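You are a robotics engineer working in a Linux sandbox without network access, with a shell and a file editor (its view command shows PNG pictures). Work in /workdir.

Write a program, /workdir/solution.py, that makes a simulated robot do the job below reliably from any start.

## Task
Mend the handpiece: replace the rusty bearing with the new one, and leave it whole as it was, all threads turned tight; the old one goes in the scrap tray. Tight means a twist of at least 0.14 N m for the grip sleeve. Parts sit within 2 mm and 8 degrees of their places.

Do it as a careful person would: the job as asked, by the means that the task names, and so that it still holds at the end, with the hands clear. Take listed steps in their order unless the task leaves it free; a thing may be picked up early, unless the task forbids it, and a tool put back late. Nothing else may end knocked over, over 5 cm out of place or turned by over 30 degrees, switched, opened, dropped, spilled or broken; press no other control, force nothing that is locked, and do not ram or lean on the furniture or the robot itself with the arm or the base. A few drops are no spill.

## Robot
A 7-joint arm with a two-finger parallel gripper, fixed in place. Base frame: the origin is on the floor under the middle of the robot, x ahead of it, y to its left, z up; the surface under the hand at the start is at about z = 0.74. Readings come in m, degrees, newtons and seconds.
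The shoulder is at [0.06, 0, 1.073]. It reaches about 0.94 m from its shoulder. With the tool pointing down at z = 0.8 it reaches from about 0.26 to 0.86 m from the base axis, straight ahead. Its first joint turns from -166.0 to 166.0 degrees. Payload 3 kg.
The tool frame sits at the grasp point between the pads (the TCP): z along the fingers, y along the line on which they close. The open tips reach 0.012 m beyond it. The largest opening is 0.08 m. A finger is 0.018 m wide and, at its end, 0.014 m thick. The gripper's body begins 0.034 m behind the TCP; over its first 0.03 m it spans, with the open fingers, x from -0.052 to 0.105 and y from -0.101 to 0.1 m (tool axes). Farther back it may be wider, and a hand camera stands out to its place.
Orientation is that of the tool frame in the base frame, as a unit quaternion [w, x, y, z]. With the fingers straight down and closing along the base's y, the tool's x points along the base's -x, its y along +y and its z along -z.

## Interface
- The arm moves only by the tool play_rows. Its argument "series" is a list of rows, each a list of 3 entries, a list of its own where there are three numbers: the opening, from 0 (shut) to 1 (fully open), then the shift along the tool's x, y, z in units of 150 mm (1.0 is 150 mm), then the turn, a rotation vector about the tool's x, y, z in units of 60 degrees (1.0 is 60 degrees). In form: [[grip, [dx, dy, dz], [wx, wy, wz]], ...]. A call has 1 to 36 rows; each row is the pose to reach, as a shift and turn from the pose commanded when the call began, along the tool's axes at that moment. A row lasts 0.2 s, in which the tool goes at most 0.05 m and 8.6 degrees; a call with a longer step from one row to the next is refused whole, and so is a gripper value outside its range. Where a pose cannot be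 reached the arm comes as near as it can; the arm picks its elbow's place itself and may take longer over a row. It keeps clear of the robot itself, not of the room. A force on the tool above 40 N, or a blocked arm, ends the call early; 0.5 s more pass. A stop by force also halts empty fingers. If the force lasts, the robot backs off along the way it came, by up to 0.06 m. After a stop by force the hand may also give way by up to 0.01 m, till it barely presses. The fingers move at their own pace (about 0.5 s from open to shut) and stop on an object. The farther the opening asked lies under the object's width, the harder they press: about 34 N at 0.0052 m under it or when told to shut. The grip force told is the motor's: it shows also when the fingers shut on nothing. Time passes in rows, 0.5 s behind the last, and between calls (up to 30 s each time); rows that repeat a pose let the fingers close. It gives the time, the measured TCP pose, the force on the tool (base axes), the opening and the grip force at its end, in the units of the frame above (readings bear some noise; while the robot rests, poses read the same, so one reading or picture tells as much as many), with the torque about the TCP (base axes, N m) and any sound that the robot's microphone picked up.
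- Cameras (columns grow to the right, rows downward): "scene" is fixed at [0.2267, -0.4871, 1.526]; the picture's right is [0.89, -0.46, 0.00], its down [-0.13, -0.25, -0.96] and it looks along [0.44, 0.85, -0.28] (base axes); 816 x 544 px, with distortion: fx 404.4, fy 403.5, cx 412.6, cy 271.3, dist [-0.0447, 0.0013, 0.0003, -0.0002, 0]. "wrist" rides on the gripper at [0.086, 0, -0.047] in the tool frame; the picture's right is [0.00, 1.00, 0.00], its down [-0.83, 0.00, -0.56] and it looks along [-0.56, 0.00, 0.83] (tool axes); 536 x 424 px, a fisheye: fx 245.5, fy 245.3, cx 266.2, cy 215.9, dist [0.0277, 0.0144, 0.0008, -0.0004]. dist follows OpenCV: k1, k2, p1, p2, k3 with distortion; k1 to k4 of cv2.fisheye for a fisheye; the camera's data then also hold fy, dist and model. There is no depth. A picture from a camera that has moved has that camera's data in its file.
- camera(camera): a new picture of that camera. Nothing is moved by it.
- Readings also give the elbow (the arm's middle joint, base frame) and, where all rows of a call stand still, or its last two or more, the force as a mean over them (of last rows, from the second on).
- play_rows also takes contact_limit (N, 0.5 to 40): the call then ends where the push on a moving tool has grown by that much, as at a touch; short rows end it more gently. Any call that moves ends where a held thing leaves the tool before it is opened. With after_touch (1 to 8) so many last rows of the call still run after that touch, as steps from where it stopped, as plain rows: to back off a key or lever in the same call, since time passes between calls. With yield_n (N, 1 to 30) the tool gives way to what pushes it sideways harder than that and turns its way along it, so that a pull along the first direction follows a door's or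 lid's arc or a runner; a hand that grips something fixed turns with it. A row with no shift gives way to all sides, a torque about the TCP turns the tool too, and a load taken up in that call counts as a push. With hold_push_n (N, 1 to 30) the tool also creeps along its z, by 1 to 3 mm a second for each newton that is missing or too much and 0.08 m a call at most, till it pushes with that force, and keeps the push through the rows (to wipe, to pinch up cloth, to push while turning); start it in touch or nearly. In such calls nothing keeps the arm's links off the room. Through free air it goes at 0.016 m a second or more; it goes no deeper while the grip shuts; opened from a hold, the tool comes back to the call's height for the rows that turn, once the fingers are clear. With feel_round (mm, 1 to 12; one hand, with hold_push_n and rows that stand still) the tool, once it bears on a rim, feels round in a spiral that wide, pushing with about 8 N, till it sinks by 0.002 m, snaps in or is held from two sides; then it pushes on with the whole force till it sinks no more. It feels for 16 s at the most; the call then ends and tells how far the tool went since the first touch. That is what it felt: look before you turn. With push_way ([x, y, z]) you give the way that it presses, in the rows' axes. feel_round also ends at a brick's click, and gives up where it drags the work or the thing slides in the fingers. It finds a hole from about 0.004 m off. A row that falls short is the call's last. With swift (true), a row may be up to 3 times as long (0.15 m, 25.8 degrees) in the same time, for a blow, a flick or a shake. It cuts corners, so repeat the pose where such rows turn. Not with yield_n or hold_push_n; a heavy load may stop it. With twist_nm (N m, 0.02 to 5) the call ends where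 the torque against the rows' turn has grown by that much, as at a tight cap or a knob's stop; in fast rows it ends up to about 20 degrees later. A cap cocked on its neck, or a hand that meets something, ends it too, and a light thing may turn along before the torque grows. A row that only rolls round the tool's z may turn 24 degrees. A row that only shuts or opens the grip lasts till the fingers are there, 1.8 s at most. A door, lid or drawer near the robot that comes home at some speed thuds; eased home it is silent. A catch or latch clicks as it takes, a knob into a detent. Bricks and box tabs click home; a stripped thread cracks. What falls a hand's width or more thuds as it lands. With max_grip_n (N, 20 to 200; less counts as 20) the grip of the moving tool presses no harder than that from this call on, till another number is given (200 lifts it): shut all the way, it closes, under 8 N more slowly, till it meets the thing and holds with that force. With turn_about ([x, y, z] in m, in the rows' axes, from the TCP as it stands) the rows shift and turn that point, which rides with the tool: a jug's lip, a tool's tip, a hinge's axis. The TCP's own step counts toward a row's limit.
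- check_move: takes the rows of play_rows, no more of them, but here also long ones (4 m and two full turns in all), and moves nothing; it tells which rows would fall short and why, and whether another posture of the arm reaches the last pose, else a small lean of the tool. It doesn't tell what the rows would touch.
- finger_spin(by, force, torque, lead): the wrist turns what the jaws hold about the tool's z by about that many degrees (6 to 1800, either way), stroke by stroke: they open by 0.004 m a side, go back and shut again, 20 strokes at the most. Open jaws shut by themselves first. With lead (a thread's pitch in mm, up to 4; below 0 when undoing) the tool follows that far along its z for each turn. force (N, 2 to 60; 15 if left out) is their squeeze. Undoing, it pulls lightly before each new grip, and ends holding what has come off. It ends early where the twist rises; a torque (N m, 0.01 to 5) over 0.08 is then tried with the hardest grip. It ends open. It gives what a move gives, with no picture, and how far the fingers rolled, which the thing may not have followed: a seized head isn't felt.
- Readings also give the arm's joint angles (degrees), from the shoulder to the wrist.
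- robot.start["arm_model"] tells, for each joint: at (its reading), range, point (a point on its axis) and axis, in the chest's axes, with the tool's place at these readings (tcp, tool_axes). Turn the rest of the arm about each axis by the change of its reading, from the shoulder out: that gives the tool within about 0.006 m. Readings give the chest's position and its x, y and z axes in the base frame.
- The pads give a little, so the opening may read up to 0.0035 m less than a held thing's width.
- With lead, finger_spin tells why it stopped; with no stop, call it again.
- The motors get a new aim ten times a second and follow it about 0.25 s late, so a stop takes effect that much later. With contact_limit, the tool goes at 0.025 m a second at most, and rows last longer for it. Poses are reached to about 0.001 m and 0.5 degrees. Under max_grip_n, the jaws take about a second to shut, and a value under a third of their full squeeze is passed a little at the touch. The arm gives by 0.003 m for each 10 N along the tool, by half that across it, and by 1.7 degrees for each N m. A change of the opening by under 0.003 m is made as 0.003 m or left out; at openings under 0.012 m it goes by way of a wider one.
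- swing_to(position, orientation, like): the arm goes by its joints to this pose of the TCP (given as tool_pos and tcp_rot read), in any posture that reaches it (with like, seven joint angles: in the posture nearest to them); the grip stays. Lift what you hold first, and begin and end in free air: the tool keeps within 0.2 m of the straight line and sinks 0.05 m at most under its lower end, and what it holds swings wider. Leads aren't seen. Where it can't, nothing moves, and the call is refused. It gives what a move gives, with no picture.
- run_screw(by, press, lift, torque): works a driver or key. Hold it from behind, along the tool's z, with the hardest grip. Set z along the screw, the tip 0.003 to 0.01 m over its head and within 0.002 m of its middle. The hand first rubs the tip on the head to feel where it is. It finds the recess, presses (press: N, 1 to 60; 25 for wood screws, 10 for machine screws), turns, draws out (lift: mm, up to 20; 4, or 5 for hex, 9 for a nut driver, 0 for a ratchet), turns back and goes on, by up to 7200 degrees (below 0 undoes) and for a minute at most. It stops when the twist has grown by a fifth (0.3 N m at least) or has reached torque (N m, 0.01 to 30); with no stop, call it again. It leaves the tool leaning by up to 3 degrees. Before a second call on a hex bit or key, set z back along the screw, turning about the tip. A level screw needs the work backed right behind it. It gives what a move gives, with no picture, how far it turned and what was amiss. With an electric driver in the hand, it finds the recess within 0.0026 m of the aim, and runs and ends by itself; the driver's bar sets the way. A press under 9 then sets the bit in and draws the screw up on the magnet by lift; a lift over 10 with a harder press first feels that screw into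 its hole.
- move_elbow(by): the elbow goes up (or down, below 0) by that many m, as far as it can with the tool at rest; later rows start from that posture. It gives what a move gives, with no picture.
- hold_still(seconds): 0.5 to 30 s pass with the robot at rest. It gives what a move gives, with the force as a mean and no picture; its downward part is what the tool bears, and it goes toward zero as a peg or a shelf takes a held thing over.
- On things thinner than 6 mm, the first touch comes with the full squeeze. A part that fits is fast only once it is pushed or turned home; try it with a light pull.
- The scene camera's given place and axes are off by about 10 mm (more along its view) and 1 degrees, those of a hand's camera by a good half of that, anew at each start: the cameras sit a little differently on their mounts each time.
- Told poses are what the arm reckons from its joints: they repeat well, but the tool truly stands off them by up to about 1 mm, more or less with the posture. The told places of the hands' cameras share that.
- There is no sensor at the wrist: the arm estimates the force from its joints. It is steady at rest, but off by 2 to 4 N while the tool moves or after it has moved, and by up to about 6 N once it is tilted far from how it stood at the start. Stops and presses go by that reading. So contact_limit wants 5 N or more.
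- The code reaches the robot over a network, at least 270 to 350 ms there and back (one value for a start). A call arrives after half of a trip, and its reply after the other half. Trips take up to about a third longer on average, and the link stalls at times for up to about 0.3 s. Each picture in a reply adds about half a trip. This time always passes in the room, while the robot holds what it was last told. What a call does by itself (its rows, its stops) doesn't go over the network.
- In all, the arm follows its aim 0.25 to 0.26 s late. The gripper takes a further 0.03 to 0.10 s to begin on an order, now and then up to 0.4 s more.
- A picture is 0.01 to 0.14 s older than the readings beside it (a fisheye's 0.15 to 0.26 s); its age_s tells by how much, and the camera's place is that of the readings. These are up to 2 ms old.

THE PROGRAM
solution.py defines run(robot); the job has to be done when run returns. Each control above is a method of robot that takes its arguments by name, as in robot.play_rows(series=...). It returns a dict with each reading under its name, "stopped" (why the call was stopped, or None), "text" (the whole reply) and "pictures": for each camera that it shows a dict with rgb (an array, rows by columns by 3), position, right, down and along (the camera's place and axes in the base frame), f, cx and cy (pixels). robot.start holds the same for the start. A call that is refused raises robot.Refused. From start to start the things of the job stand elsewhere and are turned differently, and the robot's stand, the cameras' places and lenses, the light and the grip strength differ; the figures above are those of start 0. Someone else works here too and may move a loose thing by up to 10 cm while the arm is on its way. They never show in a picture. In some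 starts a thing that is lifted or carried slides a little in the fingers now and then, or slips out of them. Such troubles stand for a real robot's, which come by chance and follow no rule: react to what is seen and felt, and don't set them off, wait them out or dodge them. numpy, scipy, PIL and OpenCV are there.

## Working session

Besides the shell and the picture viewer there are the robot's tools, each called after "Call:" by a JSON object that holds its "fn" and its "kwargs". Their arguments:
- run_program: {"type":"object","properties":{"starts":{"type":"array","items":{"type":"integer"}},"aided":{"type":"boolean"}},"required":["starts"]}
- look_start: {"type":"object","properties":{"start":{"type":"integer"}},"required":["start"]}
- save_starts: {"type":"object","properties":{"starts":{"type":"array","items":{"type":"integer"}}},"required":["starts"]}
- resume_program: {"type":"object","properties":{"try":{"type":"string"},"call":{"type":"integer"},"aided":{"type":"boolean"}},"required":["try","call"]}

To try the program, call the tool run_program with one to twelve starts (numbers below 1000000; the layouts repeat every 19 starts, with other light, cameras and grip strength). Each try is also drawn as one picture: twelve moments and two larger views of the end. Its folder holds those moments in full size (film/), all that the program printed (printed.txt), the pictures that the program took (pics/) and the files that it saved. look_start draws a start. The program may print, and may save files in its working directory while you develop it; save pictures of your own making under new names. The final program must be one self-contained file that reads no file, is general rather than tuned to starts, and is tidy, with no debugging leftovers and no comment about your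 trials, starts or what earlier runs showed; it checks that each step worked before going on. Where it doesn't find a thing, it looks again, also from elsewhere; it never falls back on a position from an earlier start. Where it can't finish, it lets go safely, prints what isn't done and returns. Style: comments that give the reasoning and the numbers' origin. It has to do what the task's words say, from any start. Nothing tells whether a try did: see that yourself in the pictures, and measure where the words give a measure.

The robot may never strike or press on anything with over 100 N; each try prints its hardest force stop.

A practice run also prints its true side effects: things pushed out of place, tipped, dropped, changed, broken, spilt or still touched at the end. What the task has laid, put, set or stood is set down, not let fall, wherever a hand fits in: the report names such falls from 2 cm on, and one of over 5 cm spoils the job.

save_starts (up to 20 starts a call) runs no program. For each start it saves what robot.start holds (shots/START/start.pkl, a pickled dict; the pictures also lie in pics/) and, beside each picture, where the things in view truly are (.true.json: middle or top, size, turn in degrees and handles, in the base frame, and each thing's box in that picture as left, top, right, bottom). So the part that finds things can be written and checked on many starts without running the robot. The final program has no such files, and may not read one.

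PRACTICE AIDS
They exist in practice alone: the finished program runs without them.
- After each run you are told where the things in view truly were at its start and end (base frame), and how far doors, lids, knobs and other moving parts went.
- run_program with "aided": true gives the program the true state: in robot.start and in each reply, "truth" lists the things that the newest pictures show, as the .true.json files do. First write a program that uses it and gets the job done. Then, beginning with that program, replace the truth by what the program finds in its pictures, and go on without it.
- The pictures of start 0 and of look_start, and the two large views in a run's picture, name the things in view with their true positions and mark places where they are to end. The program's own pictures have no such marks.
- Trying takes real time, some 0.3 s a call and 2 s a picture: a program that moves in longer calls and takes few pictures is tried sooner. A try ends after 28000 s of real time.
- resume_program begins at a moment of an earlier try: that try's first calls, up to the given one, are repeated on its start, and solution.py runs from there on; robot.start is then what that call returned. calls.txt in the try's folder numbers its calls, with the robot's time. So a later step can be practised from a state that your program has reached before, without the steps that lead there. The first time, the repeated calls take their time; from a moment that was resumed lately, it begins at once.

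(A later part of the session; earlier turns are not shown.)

```bash
cd /workdir && ls dev runs | head -120 && cat dev/build.sh && wc -l src/* && cat dev/x14.py
```

```text
dev:
base.py
build.sh
cal1.py
cam0.py
core1.py
crop.py
debug.py
e1.py
e10.py
e11.py
e12.py
e13.py
e14.py
e15.py
e16.py
e2.py
e20.py
e21.py
e22.py
e23.py
e24.py
e3.py
e4.py
e5.py
e6.py
e7.py
e8.py
e9.py
ed.py
final_048.py
final_055.py
homes.pkl
land.pkl
lg.sh
lib0.py
mk9.py
mont.py
rs.sh
sol_048.py
src_055
stray.py
stray_b.py
t.py
v.py
vis1.py
x1.py
x10.py
x11.py
x12.py
x13.py
x14.py
x15.py
x3.py
x4.py
x5.py
x6.py
x7.py
x8.py
x9.py
zoom.py

runs:
002_start0
003_start0
004_start0
005_start0
006_start0
007_start0
008_start0
009_start0
010_start0
011_start1
011_start4
012_start10
012_start13
012_start15
012_start17
012_start2
012_start4
012_start7
012_start9
013_start7
014_start7
015_start7
016_start13
016_start18
016_start2
016_start3
016_start4
016_start5
017_start3
018_start13
019_start19
019_start20
019_start21
019_start22
019_start23
019_start26
019_start32
019_start37
020_start0
020_start1
020_start13
020_start6
020_start7
020_start9
021_start103
021_start106
021_start110
021_start111
027_start110
027_start13
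027_start15
027_start2
027_start237
027_start259
028_start0
028_start7
029_start0
#!/bin/bash
# usage: build.sh [extra files appended]
cd /workdir; cat src/p[0-9]_*.py "$@" > solution.py; python3 -m pyflakes solution.py 2>/dev/null; python3 -c "import ast;ast.parse(open('solution.py').read())"; wc -l solution.py
  141 src/p1_head.py
  434 src/p2_vision.py
  198 src/p3_arm.py
  871 src/p4_job.py
 1644 total
# forced faults: polisher and new bearing are laid aside; the sleeve is tipped over and scooped the wrong way round once
_trace(globals(),'fit_part',lambda r:(round(float(r[0]),2),r[1],'tilt',round(np.degrees(np.arccos(r[2][2]))),'az',round(bearing_of(r[2]))))
_insp=Salvage.inspect
def _insp2(self,part,near):
    r=_insp(self,part,near); print('  truth',part.name,[(t['centre'],t['tilt']) for t in getattr(self.robot,'truth',None) or [] if part.name in t['name']]); return r
Salvage.inspect=_insp2
_find=Salvage.find; _FL=[1]; _NB=[1,1]
def _find2(self,part):
    c,a=_find(self,part); print('  found',np.round(c,3),round(np.degrees(np.arccos(a[2]))))
    if _FL and part is SLEEVE and self.where[part]=='aside' and abs(a[2])<0.5:
        _FL.pop(); a=a*[-1,-1,1]; print('FLIPPED')
    return c,a
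Salvage.find=_find2
def _park(self,part):
    if part is POLISHER: raise Setback('forced')
    spot=self.free_spot(part); self.lay_aside(part,spot,self.facing(part,spot),TIP_LEAN)
Repair.park=_park
_fit=Repair.fit
def _fit2(self,part):
    if part is NEW_BEARING and _NB: _NB.pop(); raise Setback('forced')
    _fit(self,part)
Repair.fit=_fit2
PROBES=PROBES[:5]
```

```bash
cd /workdir && cat src/p1_head.py src/p3_arm.py
```

```text
"""Mend the handpiece: change its rusty bearing for the new one.

The polisher is pulled and the grip sleeve unscrewed, and both are parked on the parts board. The
rusty bearing goes to the scrap tray and the new one onto the spindle; then sleeve and polisher go
back. Everything is found with the wrist camera, whose mount is first calibrated on the handpiece.
A part that slips from the fingers is looked for, picked up again and set upright.

Lengths are in m and angles in degrees. A pose on the bench is (x, y, yaw). A stance of the hand is
(yaw, lean): the camera looks along the yaw, and the lean swings the fingertips that way.
"""
from collections import namedtuple
from contextlib import suppress
from itertools import product

import cv2
import numpy as np
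from scipy.optimize import least_squares
from scipy.spatial.transform import Rotation

UP = np.array([0.0, 0.0, 1.0])

# The robot, the bench and the job, as the task describes them.
BENCH = 0.74
SHOULDER = np.array([0.06, 0.0, 1.073])
FULL_OPENING = 0.08
FINGERTIP = 0.012
FOREARM_RADIUS = 0.05
TIGHT = 0.14    # N m

# The parts, measured in calibrated pictures and by touch. Heights are those of the whole handpiece.
COLLAR_TOP = BENCH + 0.085      # the sleeve's lower rim screws down onto it
BEARING_SEAT = BENCH + 0.118
SPINDLE_TOP = BENCH + 0.146
POLISHER_TOP = BENCH + 0.1688
PLATE_TOP = BENCH + 0.010       # of the parts board and of the bearing holder
BLOCK_TOP = BENCH + 0.026       # the board's block, with a hole for the polisher's shank
PEG_TOP = BENCH + 0.028         # the board's peg for the sleeve; the holder's pins are as high
PIN_SEAT = BENCH + 0.022        # the new bearing rests here on its pin
TRAY_FLOOR = BENCH + 0.004
TRAY_RIM = BENCH + 0.022
HOLE_AT, PEG_AT, PIN_AT = 0.028, -0.026, -0.024     # along the plates, from their middles
COLUMN_HALF, KNOB_AT = 0.027, -0.04     # the stand's column, and its clamping knob on the right
HEAD_RADIUS, HEAD_HEIGHT, POLISHER_LENGTH = 0.0096, 0.0073, 0.0348
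SLEEVE_RADIUS, SLEEVE_LENGTH = 0.0135, 0.057
BEARING_RADIUS, BEARING_HEIGHT = 0.0085, 0.0065
THREAD_PITCH, THREAD_TURNS = 0.001, 3
CARD_WIDTH, CARD_LENGTH, CARD_LEAN = 0.42, 0.297, 26    # an A3 card that leans back

# A part: the width that the jaws read on it, the opening with which they pass it, and how far the
# TCP is above its lower end in the usual hold. Its shape is one or two turned pieces, each a list
# of (height, radius). Left to itself, it rests with its axis at one of the tilts.
Part = namedtuple("Part", "name width opening hang colour shape tilts")
HEAD_FOOT = POLISHER_LENGTH - HEAD_HEIGHT
POLISHER = Part("polisher", 0.0185, 0.034, HEAD_FOOT + HEAD_HEIGHT / 2, "green",
                (((0, 0.0015), (HEAD_FOOT - 0.002, 0.0015)),
                 ((HEAD_FOOT, HEAD_RADIUS), (POLISHER_LENGTH, HEAD_RADIUS))), (74, 90, 180))
# Held any lower, the sleeve would bring the palm down on the spindle.
SLEEVE = Part("grip sleeve", 0.0255, 0.042, 0.0315, "steel",
              (((0, 0.0127), (0.017, SLEEVE_RADIUS), (0.032, 0.0129), (0.042, 0.011),
                (SLEEVE_LENGTH, 0.0073)),), (0, 96, 180))
RING = (((0, BEARING_RADIUS), (BEARING_HEIGHT, BEARING_RADIUS)),)
# The old bearing is held near the fingertips, so that it can be set down on the tray's floor.
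OLD_BEARING = Part("rusty bearing", 0.016, 0.030, 0.011, "rust", RING, (0, 90, 180))
NEW_BEARING = Part("new bearing", 0.016, 0.032, 0.004, "steel", RING, (0, 90, 180))


class Setback(Exception):
    """A step did not come off; it may be tried again after a fresh look."""


class OutOfReach(Setback):
    """The arm fell short of a pose."""


def waist(part):
    """The height of the middle of a part's thickest piece."""
    return (part.shape[-1][0][0] + part.shape[-1][-1][0]) / 2


def unit(vectors):
    return vectors / (np.linalg.norm(vectors, axis=-1, keepdims=True) + 1e-12)


def heading(yaw):
    angle = np.radians(yaw)
    return np.stack([np.cos(angle), np.sin(angle), 0 * angle], axis=-1)


def bearing_of(way):
    return np.degrees(np.arctan2(way[1], way[0]))


def radial(point):
    """The yaw that points from the shoulder to a point."""
    return bearing_of(point[:2] - SHOULDER[:2])


def nearest_turn(yaw, wanted, period=360):
    return wanted + (yaw - wanted + period / 2) % period - period / 2


def at(point, z):
    return np.array([point[0], point[1], z], float)


def distance(a, b):
    """Distance on the bench, whatever the heights."""
    return np.hypot(a[0] - b[0], a[1] - b[1])


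def turned(vectors, yaw):
    return np.asarray(vectors, float) @ np.array([heading(yaw), heading(yaw + 90), UP])


def placed(points, pose):
    """Points of a thing, given in its own axes, in the base frame."""
    return turned(points, pose[2]) + at(pose, 0)


def tool_axes(yaw, lean, roll=0):
    upright = np.column_stack([-heading(yaw), heading(yaw + 90), -UP])
    return upright @ Rotation.from_euler("XY", [roll, -lean], degrees=True).as_matrix()


def quaternion_axes(q):
    return Rotation.from_quat([*q[1:], q[0]]).as_matrix()


def hand_boxes(opening):
    """The hand as boxes (low corner, high corner) in tool axes; the four of the fingers first."""
    h = opening / 2
    return np.array([
        [[-0.009, h, -0.010], [0.009, h + 0.014, FINGERTIP]],
        [[-0.009, -h - 0.014, -0.010], [0.009, -h, FINGERTIP]],
        [[-0.011, h, -0.034], [0.011, h + 0.027, -0.010]],
        [[-0.011, -h - 0.027, -0.034], [0.011, -h, -0.010]],
        [[-0.052, -0.101, -0.130], [0.052, 0.101, -0.034]],     # body
        [[0.052, -0.025, -0.110], [0.105, 0.025, -0.034]],      # camera
        [[-0.060, -0.060, -0.300], [0.060, 0.060, -0.130]]])    # wrist


# ------------------------------------------------------------------------------------------ moving

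TOUCH = 6   # N; the force estimate is off by up to 4 N while the arm moves


class Arm:
    """Moves the hand by position and stance. Rows count from the pose last commanded, which the
    robot does not tell, so it is kept here."""

    def __init__(self, robot):
        self.robot = robot
        self.now = robot.start
        self.opening = min(self.now["width"], FULL_OPENING)
        self.load = None
        self.trust_reading()

    @property
    def position(self):
        return np.array(self.now["tool_pos"], float)

    def trust_reading(self):
        self.aim, self.axes = self.position, quaternion_axes(self.now["tcp_rot"])
        # The yaw is counted on over whole turns, as the two rolling joints of the wrist are.
        self.yaw = nearest_turn(bearing_of(self.axes[:, 1]) - 90,
                                radial(self.aim) - sum(self.now["joint angles"][4::2]))
        # An arm that was stopped or fell short may also have rolled sideways; the next move undoes that.
        upright = Rotation.from_matrix(tool_axes(self.yaw, 0).T @ self.axes)
        self.roll, self.lean, _ = upright.as_euler("XYZ", degrees=True) * [1, -1, 0]

    def check_load(self):
        if self.load and (self.now["width"] < self.load.width / 2
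                          or "left the tool" in (self.now["stopped"] or "")):
            part, self.load = self.load, None
            self.trust_reading()
            raise Setback(f"the {part.name} slipped out of the fingers")

    def go(self, position=None, yaw=None, lean=None, opening=None, step=0.04, touch=None, **options):
        """Go straight, by step a row. With touch (N), a contact ends the move and False comes back."""
        first = np.r_[self.aim, self.yaw, self.lean, self.roll]
        last = np.r_[self.aim if position is None else position,
                     self.yaw if yaw is None else yaw, self.lean if lean is None else lean, 0]
        self.opening = self.opening if opening is None else opening
        # A row may turn by 8.6 degrees; in a rolled hand, yaw and lean add up to more.
        count = int(max(np.linalg.norm((last - first)[:3]) / step,
                        np.linalg.norm((last - first)[3:]) / 8 * (1 + abs(self.roll) / 90))) + 1
        way = [*np.linspace(first, last, count + 1)[1:], last]
        if touch:
            options["contact_limit"] = touch
        # A call takes 36 rows, and its turn has to stay under half a circle.
        size = 36 if abs(last[3] - first[3]) < 150 else 18
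        while way:
            part, way = way[:size], way[size:]
            begin, end = np.r_[self.aim, self.yaw, self.lean, self.roll], part[-1]
            self.now = self.robot.play_rows(series=[self.row(pose) for pose in part], **options)
            self.check_load()
            if self.now["stopped"]:
                # The command has stopped on the rows' line, level with the hand.
                line = (end - begin)[:3]
                share = np.clip((self.position - begin[:3]) @ line / (line @ line + 1e-12), 0, 1)
                end = begin + share * (end - begin)
            self.aim, (self.yaw, self.lean, self.roll), self.axes = end[:3], end[3:], tool_axes(*end[3:])
            # The arm gives by 0.3 mm for each newton, and may be pressing with up to the limit.
            short = np.linalg.norm(self.position - self.aim) > 0.004 + 0.0005 * (touch or 0)
            if short:
                self.trust_reading()
            if self.now["stopped"] and touch:
                return False
            if self.now["stopped"]:
                raise Setback(self.now["stopped"])
            if short:
                raise OutOfReach("the arm fell short of a pose")
        if not touch:
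            # The hand lands about 0.3 mm off at random; a lasting offset is slowly taken over.
            self.aim = self.aim + 0.2 * (self.position - self.aim)
        return True

    def row(self, pose):
        turn = Rotation.from_matrix(self.axes.T @ tool_axes(*pose[3:])).as_rotvec(degrees=True)
        shift = (pose[:3] - self.aim) @ self.axes
        return [self.opening / FULL_OPENING, (shift / 0.15).tolist(), (turn / 60).tolist()]

    def to_height(self, z, **options):
        return self.go(at(self.aim, z), **options)

    def sink(self, point, step, touch=TOUCH):
        """Go down to a point; False if the hand is stopped on the way. A single touch may be no more
        than noise in the force estimate, so it has to come twice at the same height."""
        for _ in range(5):
            before = self.position[2]
            if self.go(point, step=step, touch=touch):
                return True
            if before - self.position[2] < 0.001:
                break
        return False

    def set_down(self, floor):
        """Lower the held part onto a floor. The hand stays just off it, or the opening fingers would
        drag a light tray along."""
        if not self.sink(at(self.aim, floor + depth(hand_boxes(0), self.axes) + 0.0025), 0.002):
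            self.to_height(self.position[2] + 0.001)

    def unwind(self):
        """Leaning outwards takes the wrist through its straight position. There it may flip over, and
        then rows cannot bring the hand upright. So the empty hand goes by its joints, high over the card."""
        with suppress(OutOfReach):
            self.to_height(BENCH + 0.35, step=0.025)
        yaw = float(radial(self.aim))
        x, y, z, w = Rotation.from_matrix(tool_axes(yaw, 0)).as_quat().tolist()
        with suppress(self.robot.Refused):
            self.now = self.robot.swing_to(position=at(SHOULDER + 0.52 * heading(yaw), BENCH + 0.35).tolist(),
                                           orientation=[w, x, y, z], like=[yaw, -5, 0, 122, 0, 63, 0])
        self.trust_reading()

    def try_grip(self, part, extra=0):
        """Shut the fingers; they open again unless they have closed on that part's width, or on up
        to an extra width more. The pads give by up to 0.0035."""
        self.go(opening=0, max_grip_n=200)
        if -0.0035 < self.now["width"] - part.width < 0.0035 + extra:
            self.load = part
        else:
            self.release(part.opening)
        return self.load is part

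    def grip(self, part, extra=0):
        if not self.try_grip(part, extra):
            raise Setback(f"the fingers did not close on the {part.name}")

    def release(self, opening):
        """Open the fingers, after easing any push under which the hand would spring forward."""
        if np.linalg.norm(self.position - self.aim) > 0.0015:
            self.go(self.position)
        self.load = None
        self.go(opening=opening)

    def spin(self, **options):
        """Turn what is between the jaws stroke by stroke; gives the reason why that ended."""
        self.now = self.robot.finger_spin(**options)
        self.trust_reading()
        self.opening = 0 if self.now["gripper_force"] > 5 else self.now["width"]
        return self.now["stopped"] or ""

    def twist(self, by, torque):
        """Turn the held part clockwise, slowly so that the stop is prompt. True if that much
        torque has ended the turn."""
        rows = [[0, [0, 0, 0], [0, 0, turn / 60]] for turn in range(2, by + 1, 2)]
        self.now = self.robot.play_rows(series=rows, twist_nm=torque)
        self.trust_reading()
        return "torque" in (self.now["stopped"] or "")


def wrist_yaw(yaw, point):
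    """A yaw, give or take whole turns. The middle of the last joint's range is 45 degrees left of
    the radial; from 164 degrees off that middle on, the elbow has to swing out."""
    return nearest_turn(yaw, radial(point) + 45)


def wrist_point(position, axes):
    """The last joints' axes cross 0.207 behind the TCP and 0.088 to the shoulder's side (the arm
    model)."""
    flange = position - 0.207 * axes[:, 2]
    inward = SHOULDER - flange
    return flange + 0.088 * unit(inward - (inward @ axes[:, 2]) * axes[:, 2])


def wrist_reach(position, axes):
    """How far from the shoulder the wrist has to be; the arm is at full stretch at 0.719."""
    return np.linalg.norm(wrist_point(position, axes) - SHOULDER)


def depth(boxes, axes):
    """How far the lowest corner of some boxes of the hand is under the TCP."""
    return -np.minimum(boxes[:, 0] * axes[2], boxes[:, 1] * axes[2]).sum(axis=1).min()


def clearance(position, axes, opening, obstacles):
    """The least distance of hand and forearm from the obstacles' points, and from the bench of all
    but the fingers."""
    boxes, wrist = hand_boxes(opening), wrist_point(position, axes)
    lowest = min(position[2] - depth(boxes[4:], axes), wrist[2] - FOREARM_RADIUS)
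    local = (obstacles - position) @ axes
    outside = np.maximum(boxes[:, None, 0] - local, local - boxes[:, None, 1])
    gaps = np.linalg.norm(np.maximum(outside, 0), axis=2) + np.minimum(outside.max(axis=2), 0)
    # A hand that leans outwards brings the wrist low. Wrist and forearm are taken as a rounded
    # slab that points to the shoulder; with the elbow up, they only rise from there.
    x, y, z = unit(SHOULDER - wrist)
    level = np.hypot(x, y)
    local = (obstacles - wrist) @ np.array([[x, -y / level, -z * x / level],
                                            [y, x / level, -z * y / level], [z, 0, level]])
    forearm = np.linalg.norm(local - np.clip(local, [0, -0.06, 0], [0.2, 0.06, 0]), axis=1) - FOREARM_RADIUS
    return min(gaps.min(initial=np.inf), forearm.min(initial=np.inf), lowest - BENCH)


def post(centre, radius, bottom, top):
    """Points on an upright cylinder."""
    heights = np.linspace(bottom, top, int((top - bottom) / 0.008) + 2)
    return np.vstack([at(centre, 0) + circle(radius, z, 12) for z in heights])
```

```bash
cd /workdir && sed -n 1,460p src/p4_job.py
```

```text
# ----------------------------------------------------------------------------------------- the job

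TRAVEL = BENCH + 0.20   # at this TCP height a held sleeve passes well over the spindle
HOVER = 0.045           # the last picture is taken this far above the working height
LEANS = (0, 8, 16, 24, -10, -20)
STEEP = 28              # at a greater lean, the camera no longer looks down on a held part
SCOOP_LEAN = -40        # the most at which the fingertips reach the bench before the palm does
LOW_LEANS = (0, 10, 20, -15, -30, SCOOP_LEAN)
TIP_LEAN = -55          # from a grip at 18, this tilts a part past its tipping point
# Costs of a stance: from the first on the hand is likely to brush something, and from the second
# on it would be well inside it, or out of reach.
AWKWARD, WORST = 11, 14
# Where a blocked part is tried next, in mm ahead and to the left. The fittings' chamfers catch
# from about 1 mm, and the camera judges ahead less well than sideways.
PROBES = ((0, 0), (-1, 0), (1, 0), (0, 1), (0, -1), (-1.8, -0.8), (1.8, 0.8), (-1.8, 0.8),
          (1.8, -0.8), (0, 2), (0, -2), (-3, 0), (3, 0))
# Off the handpiece a part has a seat: on which thing, how far along it, and its lower end's height.
SEATS = {POLISHER: ("board", HOLE_AT, PLATE_TOP), SLEEVE: ("board", PEG_AT, PLATE_TOP),
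         NEW_BEARING: ("holder", PIN_AT, PIN_SEAT), OLD_BEARING: ("tray", 0, TRAY_FLOOR)}
# The height of its lower end on the handpiece. Unscrewed, the sleeve rests on top of its thread.
HOMES = {POLISHER: POLISHER_TOP - POLISHER_LENGTH, SLEEVE: COLLAR_TOP + THREAD_TURNS * THREAD_PITCH,
         NEW_BEARING: BEARING_SEAT, OLD_BEARING: BEARING_SEAT}


class Workplace:
    """Where everything is, and how the hand gets there."""

    def __init__(self, robot):
        self.robot, self.arm = robot, Arm(robot)
        self.mount = np.zeros(6)
        self.home = self.card = None    # poses of the handpiece's axis and of the card
        self.poses = {}                 # of the loose things
        self.first_views = []           # of the untouched workplace
        self.spots = {}                 # where parts were laid aside
        # The held part's axis is offset ahead of the TCP, and its lower end drops under the TCP.
        # If it hangs crooked, that tip is off the axis (ahead and to the left); the tips are guesses.
        self.offset, self.drop, self.tips = 0.0, 0.0, [np.zeros(3)]
        # A part is at "home" on the handpiece, on its "seat" or in the "hand". One that has fallen
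        # is "astray" until it is laid "aside".
        self.where = {POLISHER: "home", SLEEVE: "home", OLD_BEARING: "home", NEW_BEARING: "seat"}

    def look(self):
        return View(self.robot.camera(camera="wrist"), self.arm.now, self.mount)

    def beside_home(self, ahead, left, z):
        return placed([ahead, left, z], self.home)

    def survey(self):
        """Find the handpiece, the card and the loose things, and calibrate the camera on them."""
        arm, view = self.arm, View(self.robot.start, self.robot.start, self.mount)
        # Lookouts lie high over everything, on an arc around the robot.
        lookouts = radial(arm.aim) + np.array([0, 40, -40, 80, -80])
        for yaw in [None, *lookouts]:
            if yaw is not None:
                arm.go(at(SHOULDER, 1.15) + 0.42 * heading(yaw), yaw, 0)
                view = self.look()
            for rough in search(view, STAND, view.tcp, 0.6):
                self.home = at(rough, nearest_turn(rough[2], radial(rough), 180))
                try:
                    arm.go(self.beside_home(-0.03, 0, BENCH + 0.30), self.home[2], 0, FULL_OPENING)
                    if self.calibrate():
                        return
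                except Setback as setback:
                    print(f"survey: {setback}")
                arm.to_height(BENCH + 0.30)
        raise Setback("the handpiece was not found")

    def calibrate(self):
        """The camera sits up to 1 cm off its told place. Seen from several sides, the polisher's
        head, the stand and the plates agree only under the right mount."""
        arm, first = self.arm, self.look()
        rough = search(first, STAND, self.home, 0.05)
        if not rough:
            return False
        stand = locate(first, STAND, at(rough[0], nearest_turn(rough[0][2], self.home[2], 180)), 5)[0]
        head, share = locate(first, head_outline(POLISHER_TOP), stand, 14)
        if share < 0.4:
            return False
        self.home = at(head, stand[2])
        outlines = {"head": head_outline(POLISHER_TOP), "stand": STAND}
        poses = {"head": head, "stand": stand}
        views, sightings = [first], []

        def sight(view, names, slack):
            for name in names:
                pose, share = locate(view, outlines[name], poses[name], slack)
                # A plate that is not about where it was may have been moved, and is left out.
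                if share > 0.4 and (name not in LOOSE or distance(pose, poses[name]) < 0.008):
                    yield name, outlines[name], find_edges(view, outlines[name], pose)

        sightings += sight(first, outlines, 0)
        for ahead, left, z, turn in ((0, 0, 0.23, 55), (0, 0, 0.23, -55), (-0.03, -0.11, 0.22, -10),
                                     (-0.03, 0.10, 0.22, 15), (0, 0, 0.205, 0)):
            arm.go(self.beside_home(ahead, left, BENCH + z), self.home[2] + turn)
            views.append(self.look())
            sightings += sight(views[-1], outlines, 20 if len(views) < 4 else 8)
            self.mount, poses = adjust(sightings, self.mount, poses, "soft_l1")
        for view in views:
            view.remount(self.mount)
        # Now the plates can be told apart by their size, and their sharp edges refine the fit.
        for name in ("board", "holder"):
            if any(self.recognise(name, view) for view in views):
                outlines[name], poses[name] = LOOSE[name], self.poses[name]
        for slack, loss in ((3, "soft_l1"), (0, "cauchy")):
            sightings = [seen for view in views for seen in sight(view, outlines, slack)]
            self.mount, poses = adjust(sightings, self.mount, poses, loss)
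        if sum(name == "head" and support(edges, outline, poses[name]) > 0.5
               for name, outline, edges in sightings) < 4:
            self.mount = np.zeros(6)
            return False
        self.home = at(poses["head"], poses["stand"][2])
        cards = (find_card(view, self.home) for view in views)
        self.card, self.first_views = next((card for card in cards if card is not None), None), views
        # A part that falls may roll far, so the rest of the bench is pictured, too.
        for yaw in radial(self.home) + np.array([-30, 30]):
            self.travel(SHOULDER + 0.52 * heading(yaw), yaw, 0, height=BENCH + 0.30)
            views.append(self.look())
        for name in LOOSE:
            if not any(self.recognise(name, view) for view in views):
                self.hunt(name)
        return True

    def recognise(self, name, view):
        """Look for a loose thing all over one picture."""
        known = self.poses.get(name)
        pose = identify(view, name, *((self.home, 0.4) if known is None else (known, 0.2)))
        if pose is None:
            return False
        if known is not None:
            pose[2] = nearest_turn(pose[2], known[2], 180)
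        elif name != "tray":
            # A plate's ends differ by the dark hole in the block or by the bearing's blue seal.
            def mark(end):
                if name == "board":
                    return view.dark_spot(placed([HOLE_AT, 0, BLOCK_TOP], end), 0.0015, 0.0055)
                seal = placed([PIN_AT, 0, PIN_SEAT + BEARING_HEIGHT], end) + circle(0.0065, 0)
                r, _, b = view.colours(seal).mean(axis=0)
                return b / r
            pose = max(pose, pose + [0, 0, 180], key=mark)
        self.poses[name] = pose
        return True

    def lookouts(self):
        """Pictures from high over the work, from several sides."""
        for ahead, left, turn in ((-0.03, 0, 0), (-0.05, -0.16, -20), (-0.05, 0.16, 20),
                                  (-0.20, 0, 0), (-0.03, -0.10, 60), (-0.03, 0.10, -60)):
            self.travel(self.beside_home(ahead, left, 0), self.home[2] + turn, self.arm.lean,
                        height=BENCH + 0.28)
            yield self.look()

    def revisit(self):
        """The first pictures taken anew, so that what has changed stands out."""
        views = []
        for earlier in self.first_views:
            self.travel(earlier.tcp, nearest_turn(earlier.yaw, self.home[2]), 0, FULL_OPENING, earlier.tcp[2])
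            views.append(self.look())
            views[-1].earlier = earlier
            for name in LOOSE:
                self.refresh(name, views[-1])
        return views

    def hunt(self, name):
        if not any(self.recognise(name, view) for view in self.lookouts()):
            raise Setback(f"the {name} was not found")

    def track(self, name, view):
        """Measure a loose thing again; False if it is not about where it was."""
        pose, share = locate(view, LOOSE[name], self.poses[name])
        if share < 0.35 or distance(pose, self.poses[name]) > 0.005:
            return False
        self.poses[name] = pose
        return True

    def refresh(self, name, view):
        """Keep up with a loose thing if a picture shows its place plainly."""
        in_view = view.sees(placed(LOOSE[name].points, self.poses[name])).mean()
        if in_view > 0.7 and not self.track(name, view):
            self.recognise(name, view)

    def seat(self, part):
        """Where a part's lower end is on its seat."""
        name, along, z = SEATS[part]
        point = placed([along, 0, z], self.poses[name])
        if name == "tray":
            # Of a tray at the end of the arm's reach, the near half is used.
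            point -= np.clip(distance(point, SHOULDER) - 0.80, 0, 0.012) * heading(radial(point))
        return point

    def obstacles(self, part, near, on_post=False):
        """Points of all that the hand has to miss near a point, but for the part it deals with.
        With on_post, it is to work on the spindle, peg or pin there, which is left out."""
        fitted = {other for other in self.where if self.where[other] == "home" and other is not part}
        points = [post(self.home, SLEEVE_RADIUS, BENCH + 0.04, COLLAR_TOP + 0.005),
                  placed(box_outline("blue", (COLUMN_HALF, COLUMN_HALF), BENCH + 0.042, 0).points, self.home),
                  post(self.beside_home(0, KNOB_AT, 0), 0.012, BENCH + 0.015, BENCH + 0.04)]
        if not on_post or distance(near, self.home) > 0.01:
            points.append(post(self.home, SLEEVE_RADIUS if SLEEVE in fitted else BEARING_RADIUS,
                               COLLAR_TOP, POLISHER_TOP if POLISHER in fitted else SPINDLE_TOP))
        if self.card is not None:
            up, across = np.mgrid[0:CARD_LENGTH:0.01, -CARD_WIDTH / 2 - 0.02:CARD_WIDTH / 2 + 0.021:0.01]
            slope = np.radians(CARD_LEAN)
            face = np.stack([up * np.sin(slope) - 0.005, across, BENCH + up * np.cos(slope)], axis=-1)
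            points.append(placed(face.reshape(-1, 3), self.card))
        if "tray" in self.poses:
            points.append(placed(box_outline("red", (0.053, 0.038), TRAY_RIM, 0).points, self.poses["tray"]))
        sleeve_top = PLATE_TOP + SLEEVE_LENGTH if self.where[SLEEVE] == "seat" else PEG_TOP
        block_top = PLATE_TOP + POLISHER_LENGTH if self.where[POLISHER] == "seat" else BLOCK_TOP
        for name, along, radius, top in (("board", PEG_AT, SLEEVE_RADIUS, sleeve_top),
                                         ("board", HOLE_AT, 0.012, block_top),
                                         ("holder", PIN_AT, 0.007, PEG_TOP),
                                         ("holder", -PIN_AT, 0.007, PEG_TOP)):
            if name in self.poses:
                centre = placed([along, 0, 0], self.poses[name])
                if not on_post or distance(near, centre) > 0.005:
                    points.append(post(centre, radius, PLATE_TOP, top))
        points += [post(spot, 0.02, BENCH, BENCH + POLISHER_LENGTH) for other, spot in self.spots.items()
                   if self.where[other] == "aside" and other is not part]
        points = np.vstack(points)
        return points[np.linalg.norm(points[:, :2] - near[:2], axis=1) < 0.25]

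    def effort(self, point, yaw, lean, opening, obstacles, margin):
        """The cost of working at a point, straight down from above. The hand likes to face the
        bench upright, to keep a margin clear and to stay short of the arm's limits."""
        axes = tool_axes(yaw, lean)
        column = [at(point, z) for z in np.linspace(point[2], max(point[2], TRAVEL), 4)]
        room = min(clearance(p, axes, opening, obstacles) for p in column)
        stretch = max(wrist_reach(p, axes) for p in column)
        twist = abs(yaw - radial(point) - 45)
        return (abs(yaw - self.home[2]) / 100 + abs(lean) / 8 + 600 * max(0, margin - room)
                + 1000 * max(0, stretch - 0.706) + 0.15 * max(0, twist - 150))

    def stance(self, part, point, leans):
        """The best (cost, yaw, lean) for dealing with a part at a point. Ties go to the lower yaw,
        so that a part is taken up as it was set down."""
        obstacles = self.obstacles(part, point, on_post=True)
        return min((round(self.effort(point, yaw, lean, part.opening, obstacles, 0.012), 3), yaw, lean)
                   for yaw in wrist_yaw(self.home[2] + np.arange(0, 360, 10), point) for lean in leans)

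    def travel(self, point, yaw, lean, opening=None, height=TRAVEL):
        """Up, and over to above a point; higher than usual where the card is in the way."""
        arm = self.arm
        if not arm.load and (arm.lean > STEEP or abs(arm.now["joint angles"][4]) > 100):
            arm.to_height(max(arm.aim[2], TRAVEL), step=0.025)
            arm.unwind()
        obstacles = np.vstack([self.obstacles(arm.load, end) for end in (arm.aim, point)])
        for z in (height, BENCH + 0.26, BENCH + 0.32):
            z = max(z, height)
            way = np.linspace(np.r_[at(arm.aim, z), arm.yaw, arm.lean], np.r_[at(point, z), yaw, lean], 12)
            if all(clearance(p[:3], tool_axes(*p[3:]), arm.opening, obstacles) > 0.01 for p in way):
                break
        if arm.aim[2] < z - 0.002:
            arm.to_height(z, step=0.025)
        step = 0.03 if arm.load else 0.04
        # Far out, the hand reaches only while it leans outwards; it draws in to turn.
        excess = max(wrist_reach(p[:3], tool_axes(*p[3:])) for p in way) - 0.715
        if excess > 0:
            inward = -(excess + 0.015) * heading(radial(point))
            arm.go(at(arm.aim, z) + inward, step=step)
            arm.go(at(point, z) + inward, yaw, lean, opening, step=step)
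        arm.go(at(point, z), yaw, lean, opening, step=step)

    def approach(self, part, leans):
        """Hover over a part's seat, which someone may have moved meanwhile, and measure it anew.
        Gives the pictures from travel height and from close by."""
        arm, name = self.arm, SEATS[part][0]
        for _ in range(6):
            target = self.seat(part) + part.hang * UP
            _, yaw, lean = self.stance(part, target, leans)
            self.travel(target, yaw, lean, None if arm.load else part.opening)
            view, planned = self.look(), dict(self.poses)
            for other in LOOSE.keys() - {name}:
                self.refresh(other, view)
            if not self.track(name, view) and not self.recognise(name, view):
                self.hunt(name)
            if distance(arm.aim, target) > 0.005 or any(
                    distance(planned[other], self.poses[other]) > 0.005 for other in LOOSE):
                continue
            arm.go(self.seat(part) + (part.hang + HOVER) * UP, step=0.03)
            close = self.look()
            if self.track(name, close):
                return view, close
        raise Setback(f"the {name} could not be measured")

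    def over_home(self, part, leans):
        arm = self.arm
        _, yaw, lean = self.stance(part, at(self.home, HOMES[part] + part.hang), leans)
        self.travel(self.home, yaw, lean, None if arm.load else part.opening)

    def is_at(self, part, foot, view):
        """Does the picture show a part standing with its lower end at a point?"""
        if part is POLISHER:
            return view.shows("green", foot + circle(0.0065, POLISHER_LENGTH - 0.001)).mean() > 0.5
        if part is SLEEVE:
            tops = bench_grid(foot, 0.003, foot[2] + SLEEVE_LENGTH, 0.0015).reshape(-1, 3)
            return max(view.dark_spot(top, 0.003, 0.0063) for top in tops) > 0.45    # its hole
        colour = "blue" if part is NEW_BEARING else "rust"
        return view.shows(colour, foot + circle(0.0065, BEARING_HEIGHT)).mean() > 0.25

    def is_seated(self, part, view):
        if part is not OLD_BEARING:
            return self.is_at(part, self.seat(part), view)
        floor = np.stack(np.broadcast_arrays(np.arange(-0.046, 0.047, 0.001)[:, None],
                                             np.arange(-0.031, 0.032, 0.001), TRAY_FLOOR + 0.005), axis=-1)
        # Seen from above, the bearing takes the red out of some 200 of these square millimetres.
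        red, green, _ = view.colours(placed(floor, self.poses["tray"])).T
        return 80 < np.sum(red - green < np.median(red - green) / 2) < 500

    def is_home(self, part, view):
        if part is SLEEVE:
            # It is there if it hides the bearing.
            return not any(self.is_at(bearing, at(self.home, BEARING_SEAT), view)
                           for bearing in (OLD_BEARING, NEW_BEARING))
        # A polisher that is not pushed home stands higher.
        return any(self.is_at(part, at(self.home, HOMES[part] + up), view)
                   for up in ((0, 0.005, 0.01) if part is POLISHER else (0,)))


class Salvage(Workplace):
    """Gets a fallen part back into the hand, upright. If it has toppled, it is first moved to a
    free spot, where the hand has room to grip it aslant."""

    def __init__(self, robot):
        super().__init__(robot)
        self.misses = []    # the (place, yaw, lean) of each vain attempt at a fallen part

    def hold(self, part, foot, tilt=0):
        """Note how a part sits in the fingers, from where its lower end was when they shut and how
        far it was tilted towards the yaw."""
        x, _, z = (foot - self.arm.position) @ tool_axes(self.arm.yaw, -tilt)
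        self.offset, self.drop = -x, z
        self.where[part], self.tips = "hand", [np.zeros(3)]

    def floor(self, point):
        """The point under a point on the bench, on a plate or in the tray."""
        for name, pose in self.poses.items():
            if np.all(abs(turned(at(point - pose, 0), -pose[2])[:2]) < LOOSE[name].half):
                return at(point, TRAY_FLOOR if name == "tray" else PLATE_TOP)
        return at(point, BENCH)

    def walls(self):
        """The low walls that a fingertip meets near the bench, at their top and halfway down."""
        tops = np.vstack([placed(STAND.points, self.home),
                          *(placed(LOOSE[name].points, self.poses[name]) for name in LOOSE)])
        return np.vstack([tops, tops - (tops[:, 2:] - BENCH) / 2 * UP])

    def free_spot(self, part):
        """Bare bench in easy reach, with room for the hand to turn on the spot."""
        grid = bench_grid(self.home, 0.3, BENCH, 0.02).reshape(-1, 3)
        spots = []
        for spot in grid[abs(np.linalg.norm(grid[:, :2] - SHOULDER[:2], axis=1) - 0.52) < 0.13]:
            ring = spot + circle(0.05, 0)
            if any(np.mean(view.sees(ring) & view.shows("bench", ring)) > 0.95 for view in self.first_views):
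                points = np.vstack([self.obstacles(part, spot), self.walls()])
                # Tall things have to be missed by the hand's body, which reaches out 0.115.
                room = np.linalg.norm(points[:, :2] - spot[:2], axis=1) - 0.06 * (points[:, 2] > BENCH + 0.04)
                spots.append((min(room.min(), 0.09) - 0.05 * distance(spot, self.home), *spot))
        if not spots or max(spots)[0] < 0.06:
            raise Setback("there is no free spot on the bench")
        return np.array(max(spots)[1:])

    def inspect(self, part, near):
        """Pictures of a place from three sides, each from as close as the hand can come."""
        earlier = min((view for view in self.first_views if view.sees(near + circle(0.03, 0)).all()),
                      key=lambda view: distance(view.eye, near), default=None)
        # The upright hand reaches 0.75 from the shoulder at any yaw.
        station = near - max(0, distance(near, SHOULDER) - 0.75) * heading(radial(near))
        obstacles, views = self.obstacles(part, station), []
        for yaw in radial(station) + np.array([-60, 30, 120]):
            self.travel(station, yaw, 0, FULL_OPENING)
            for z in (BENCH + 0.09, BENCH + 0.14):
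                if clearance(at(station, z), self.arm.axes, FULL_OPENING, obstacles) > 0.015:
                    self.arm.to_height(z, step=0.005, touch=2 * TOUCH)
                    break
            views.append(self.look())
            views[-1].earlier = earlier
        return views

    def fits(self, part, views, spots):
        """The (likeness, waist, axis) of a part near each of some spots, the best first."""
        # Other steel may look new in the pictures: a parked part, a bare pin or the stand.
        taken = [(self.seat(other), 0.018) for other in SEATS if self.where[other] == "seat"]
        taken += [(self.spots[other], 0.03) for other in self.spots
                  if self.where[other] == "aside" and other is not part]
        taken += [(self.seat(other), 0.008) for other in (POLISHER, SLEEVE, NEW_BEARING)]
        taken += [(self.home, COLUMN_HALF), (self.beside_home(0, KNOB_AT, 0), 0.016)]
        fits = [fit_part(views, part, self.floor(spot)) for spot in spots]
        return sorted((fit for fit in fits
                       if part.colour != "steel" or all(distance(fit[1], spot) > gap for spot, gap in taken)),
                      key=lambda fit: -fit[0])

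    def find(self, part):
        """The waist and axis of a loose part. What looks like it from afar is inspected closely.
        The mirroring sleeve has the weakest likeness, about 0.3; a moved shadow has about 0.1."""
        if self.where[part] == "aside":
            places = [self.spots[part]]
        else:
            views = self.revisit()
            fits = self.fits(part, views, new_spots(views, part, self.home, 0.7))
            places = [self.floor(centre) for score, centre, _ in fits[:3] if score > 0.16]
        for place in places:
            views = self.inspect(part, place)
            for score, centre, axis in self.fits(part, views, [place, *new_spots(views, part, place, 0.04)]):
                if score > 0.25:
                    return centre, axis
        raise Setback("it was not found")

    def doubt(self, centre, yaw, lean):
        """The extra cost of a stance much like one that has already failed at this place."""
        return 3 * sum(np.hypot(nearest_turn(yaw - miss[0], 0, 180), 2 * (lean - miss[1])) < 25
                       for place, *miss in self.misses if distance(place, centre) < 0.015)

    def grips(self, part, centre, axis, leans, turns):
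        """The ways to grip a loose part with the hand turned by one of the turns from its axis:
        (cost, yaw, lean, the least and the most width between the jaws, x, y, z)."""
        obstacles, walls = self.obstacles(part, centre), self.walls()
        lying, length = abs(axis[2]) < 0.9, part.shape[-1][-1][0] - part.shape[-1][0][0]
        for turn, lean in product(turns if lying else range(0, 360, 15), leans):
            yaw = wrist_yaw(bearing_of(axis) + turn, centre)
            axes, (along, across, _) = tool_axes(yaw, lean), abs(heading(turn * lying))
            # Jaws that close askew may or may not turn the part into line.
            most = along * part.width + across * length
            least = min(most, part.width, length if across > 0.1 else most)
            low = max(centre[2], self.floor(centre)[2] + 0.001 + depth(hand_boxes(0)[:2], axes))
            # In a tight place, the edge or the very end of the pads will do. On the faces of the
            # polisher's head, they have to stay beside its shank.
            on_faces = part is POLISHER and across > 0.1
            shifts = (-0.013, 0.013) if on_faces else (0, -0.004, 0.004, -0.008, 0.008)
            for shift, lift in product(shifts, (0, 0.005)):
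                point = at(centre, low + lift) + shift * heading(yaw)
                x, _, z = (centre - point) @ axes
                if np.min(np.abs(shifts)) - 0.002 < abs(x) < max(shifts) + 0.001 and z < FINGERTIP:
                    # No wall may be under the open fingers, nor between them.
                    room = min(clearance(point, axes, opening, walls) for opening in (0, most + 0.012))
                    cost = (self.effort(point, yaw, lean, most + 0.012, obstacles, 0.005)
                            + 1000 * max(0, 0.004 - room) + 200 * (abs(x) + lift)
                            + 300 * max(0, z - 0.006) + (1 + 6 * along) * across)
                    if cost < WORST:
                        yield cost + self.doubt(centre, yaw, lean), yaw, lean, least, most, *point

    def drag(self, part, centre, axis, grip_cost):
        """Press the shut fingertips on a part and slide it to where a grip costs less; False if
        there is no such way."""
        arm, obstacles, walls = self.arm, self.obstacles(part, centre), self.walls()
        tops = [2 * centre - self.floor(centre)]
        if part is SLEEVE and abs(axis[2]) < 0.9:
            # As it lies, either end of its back may be easier to reach.
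            tops += [centre + (height - waist(part)) * axis + radius * UP
                     for height, radius in ((0.010, 0.0132), (0.047, 0.0098))]

        def pressing(top, yaw, lean, shift):
            """The cost and the TCP with the fingertips' lowest edge on the part."""
            axes = tool_axes(yaw, lean)
            point = tops[top] + shift - axes @ [0.009 * np.sign(lean), 0, FINGERTIP]
            return (self.effort(point, yaw, lean, 0, obstacles, 0.008) + self.doubt(centre, yaw, lean)
                    + 1000 * max(0, 0.002 - clearance(point, axes, 0, walls)) + 2 * (top > 0), point)

        stances = product(range(len(tops)), wrist_yaw(self.home[2] + np.arange(0, 360, 15), centre),
                          range(SCOOP_LEAN, 31, 5))
        stances = sorted(stances, key=lambda stance: pressing(*stance, 0)[0])[:20]
        # Where no grip is possible, even a drag that brushes something is worth trying. A round part
```

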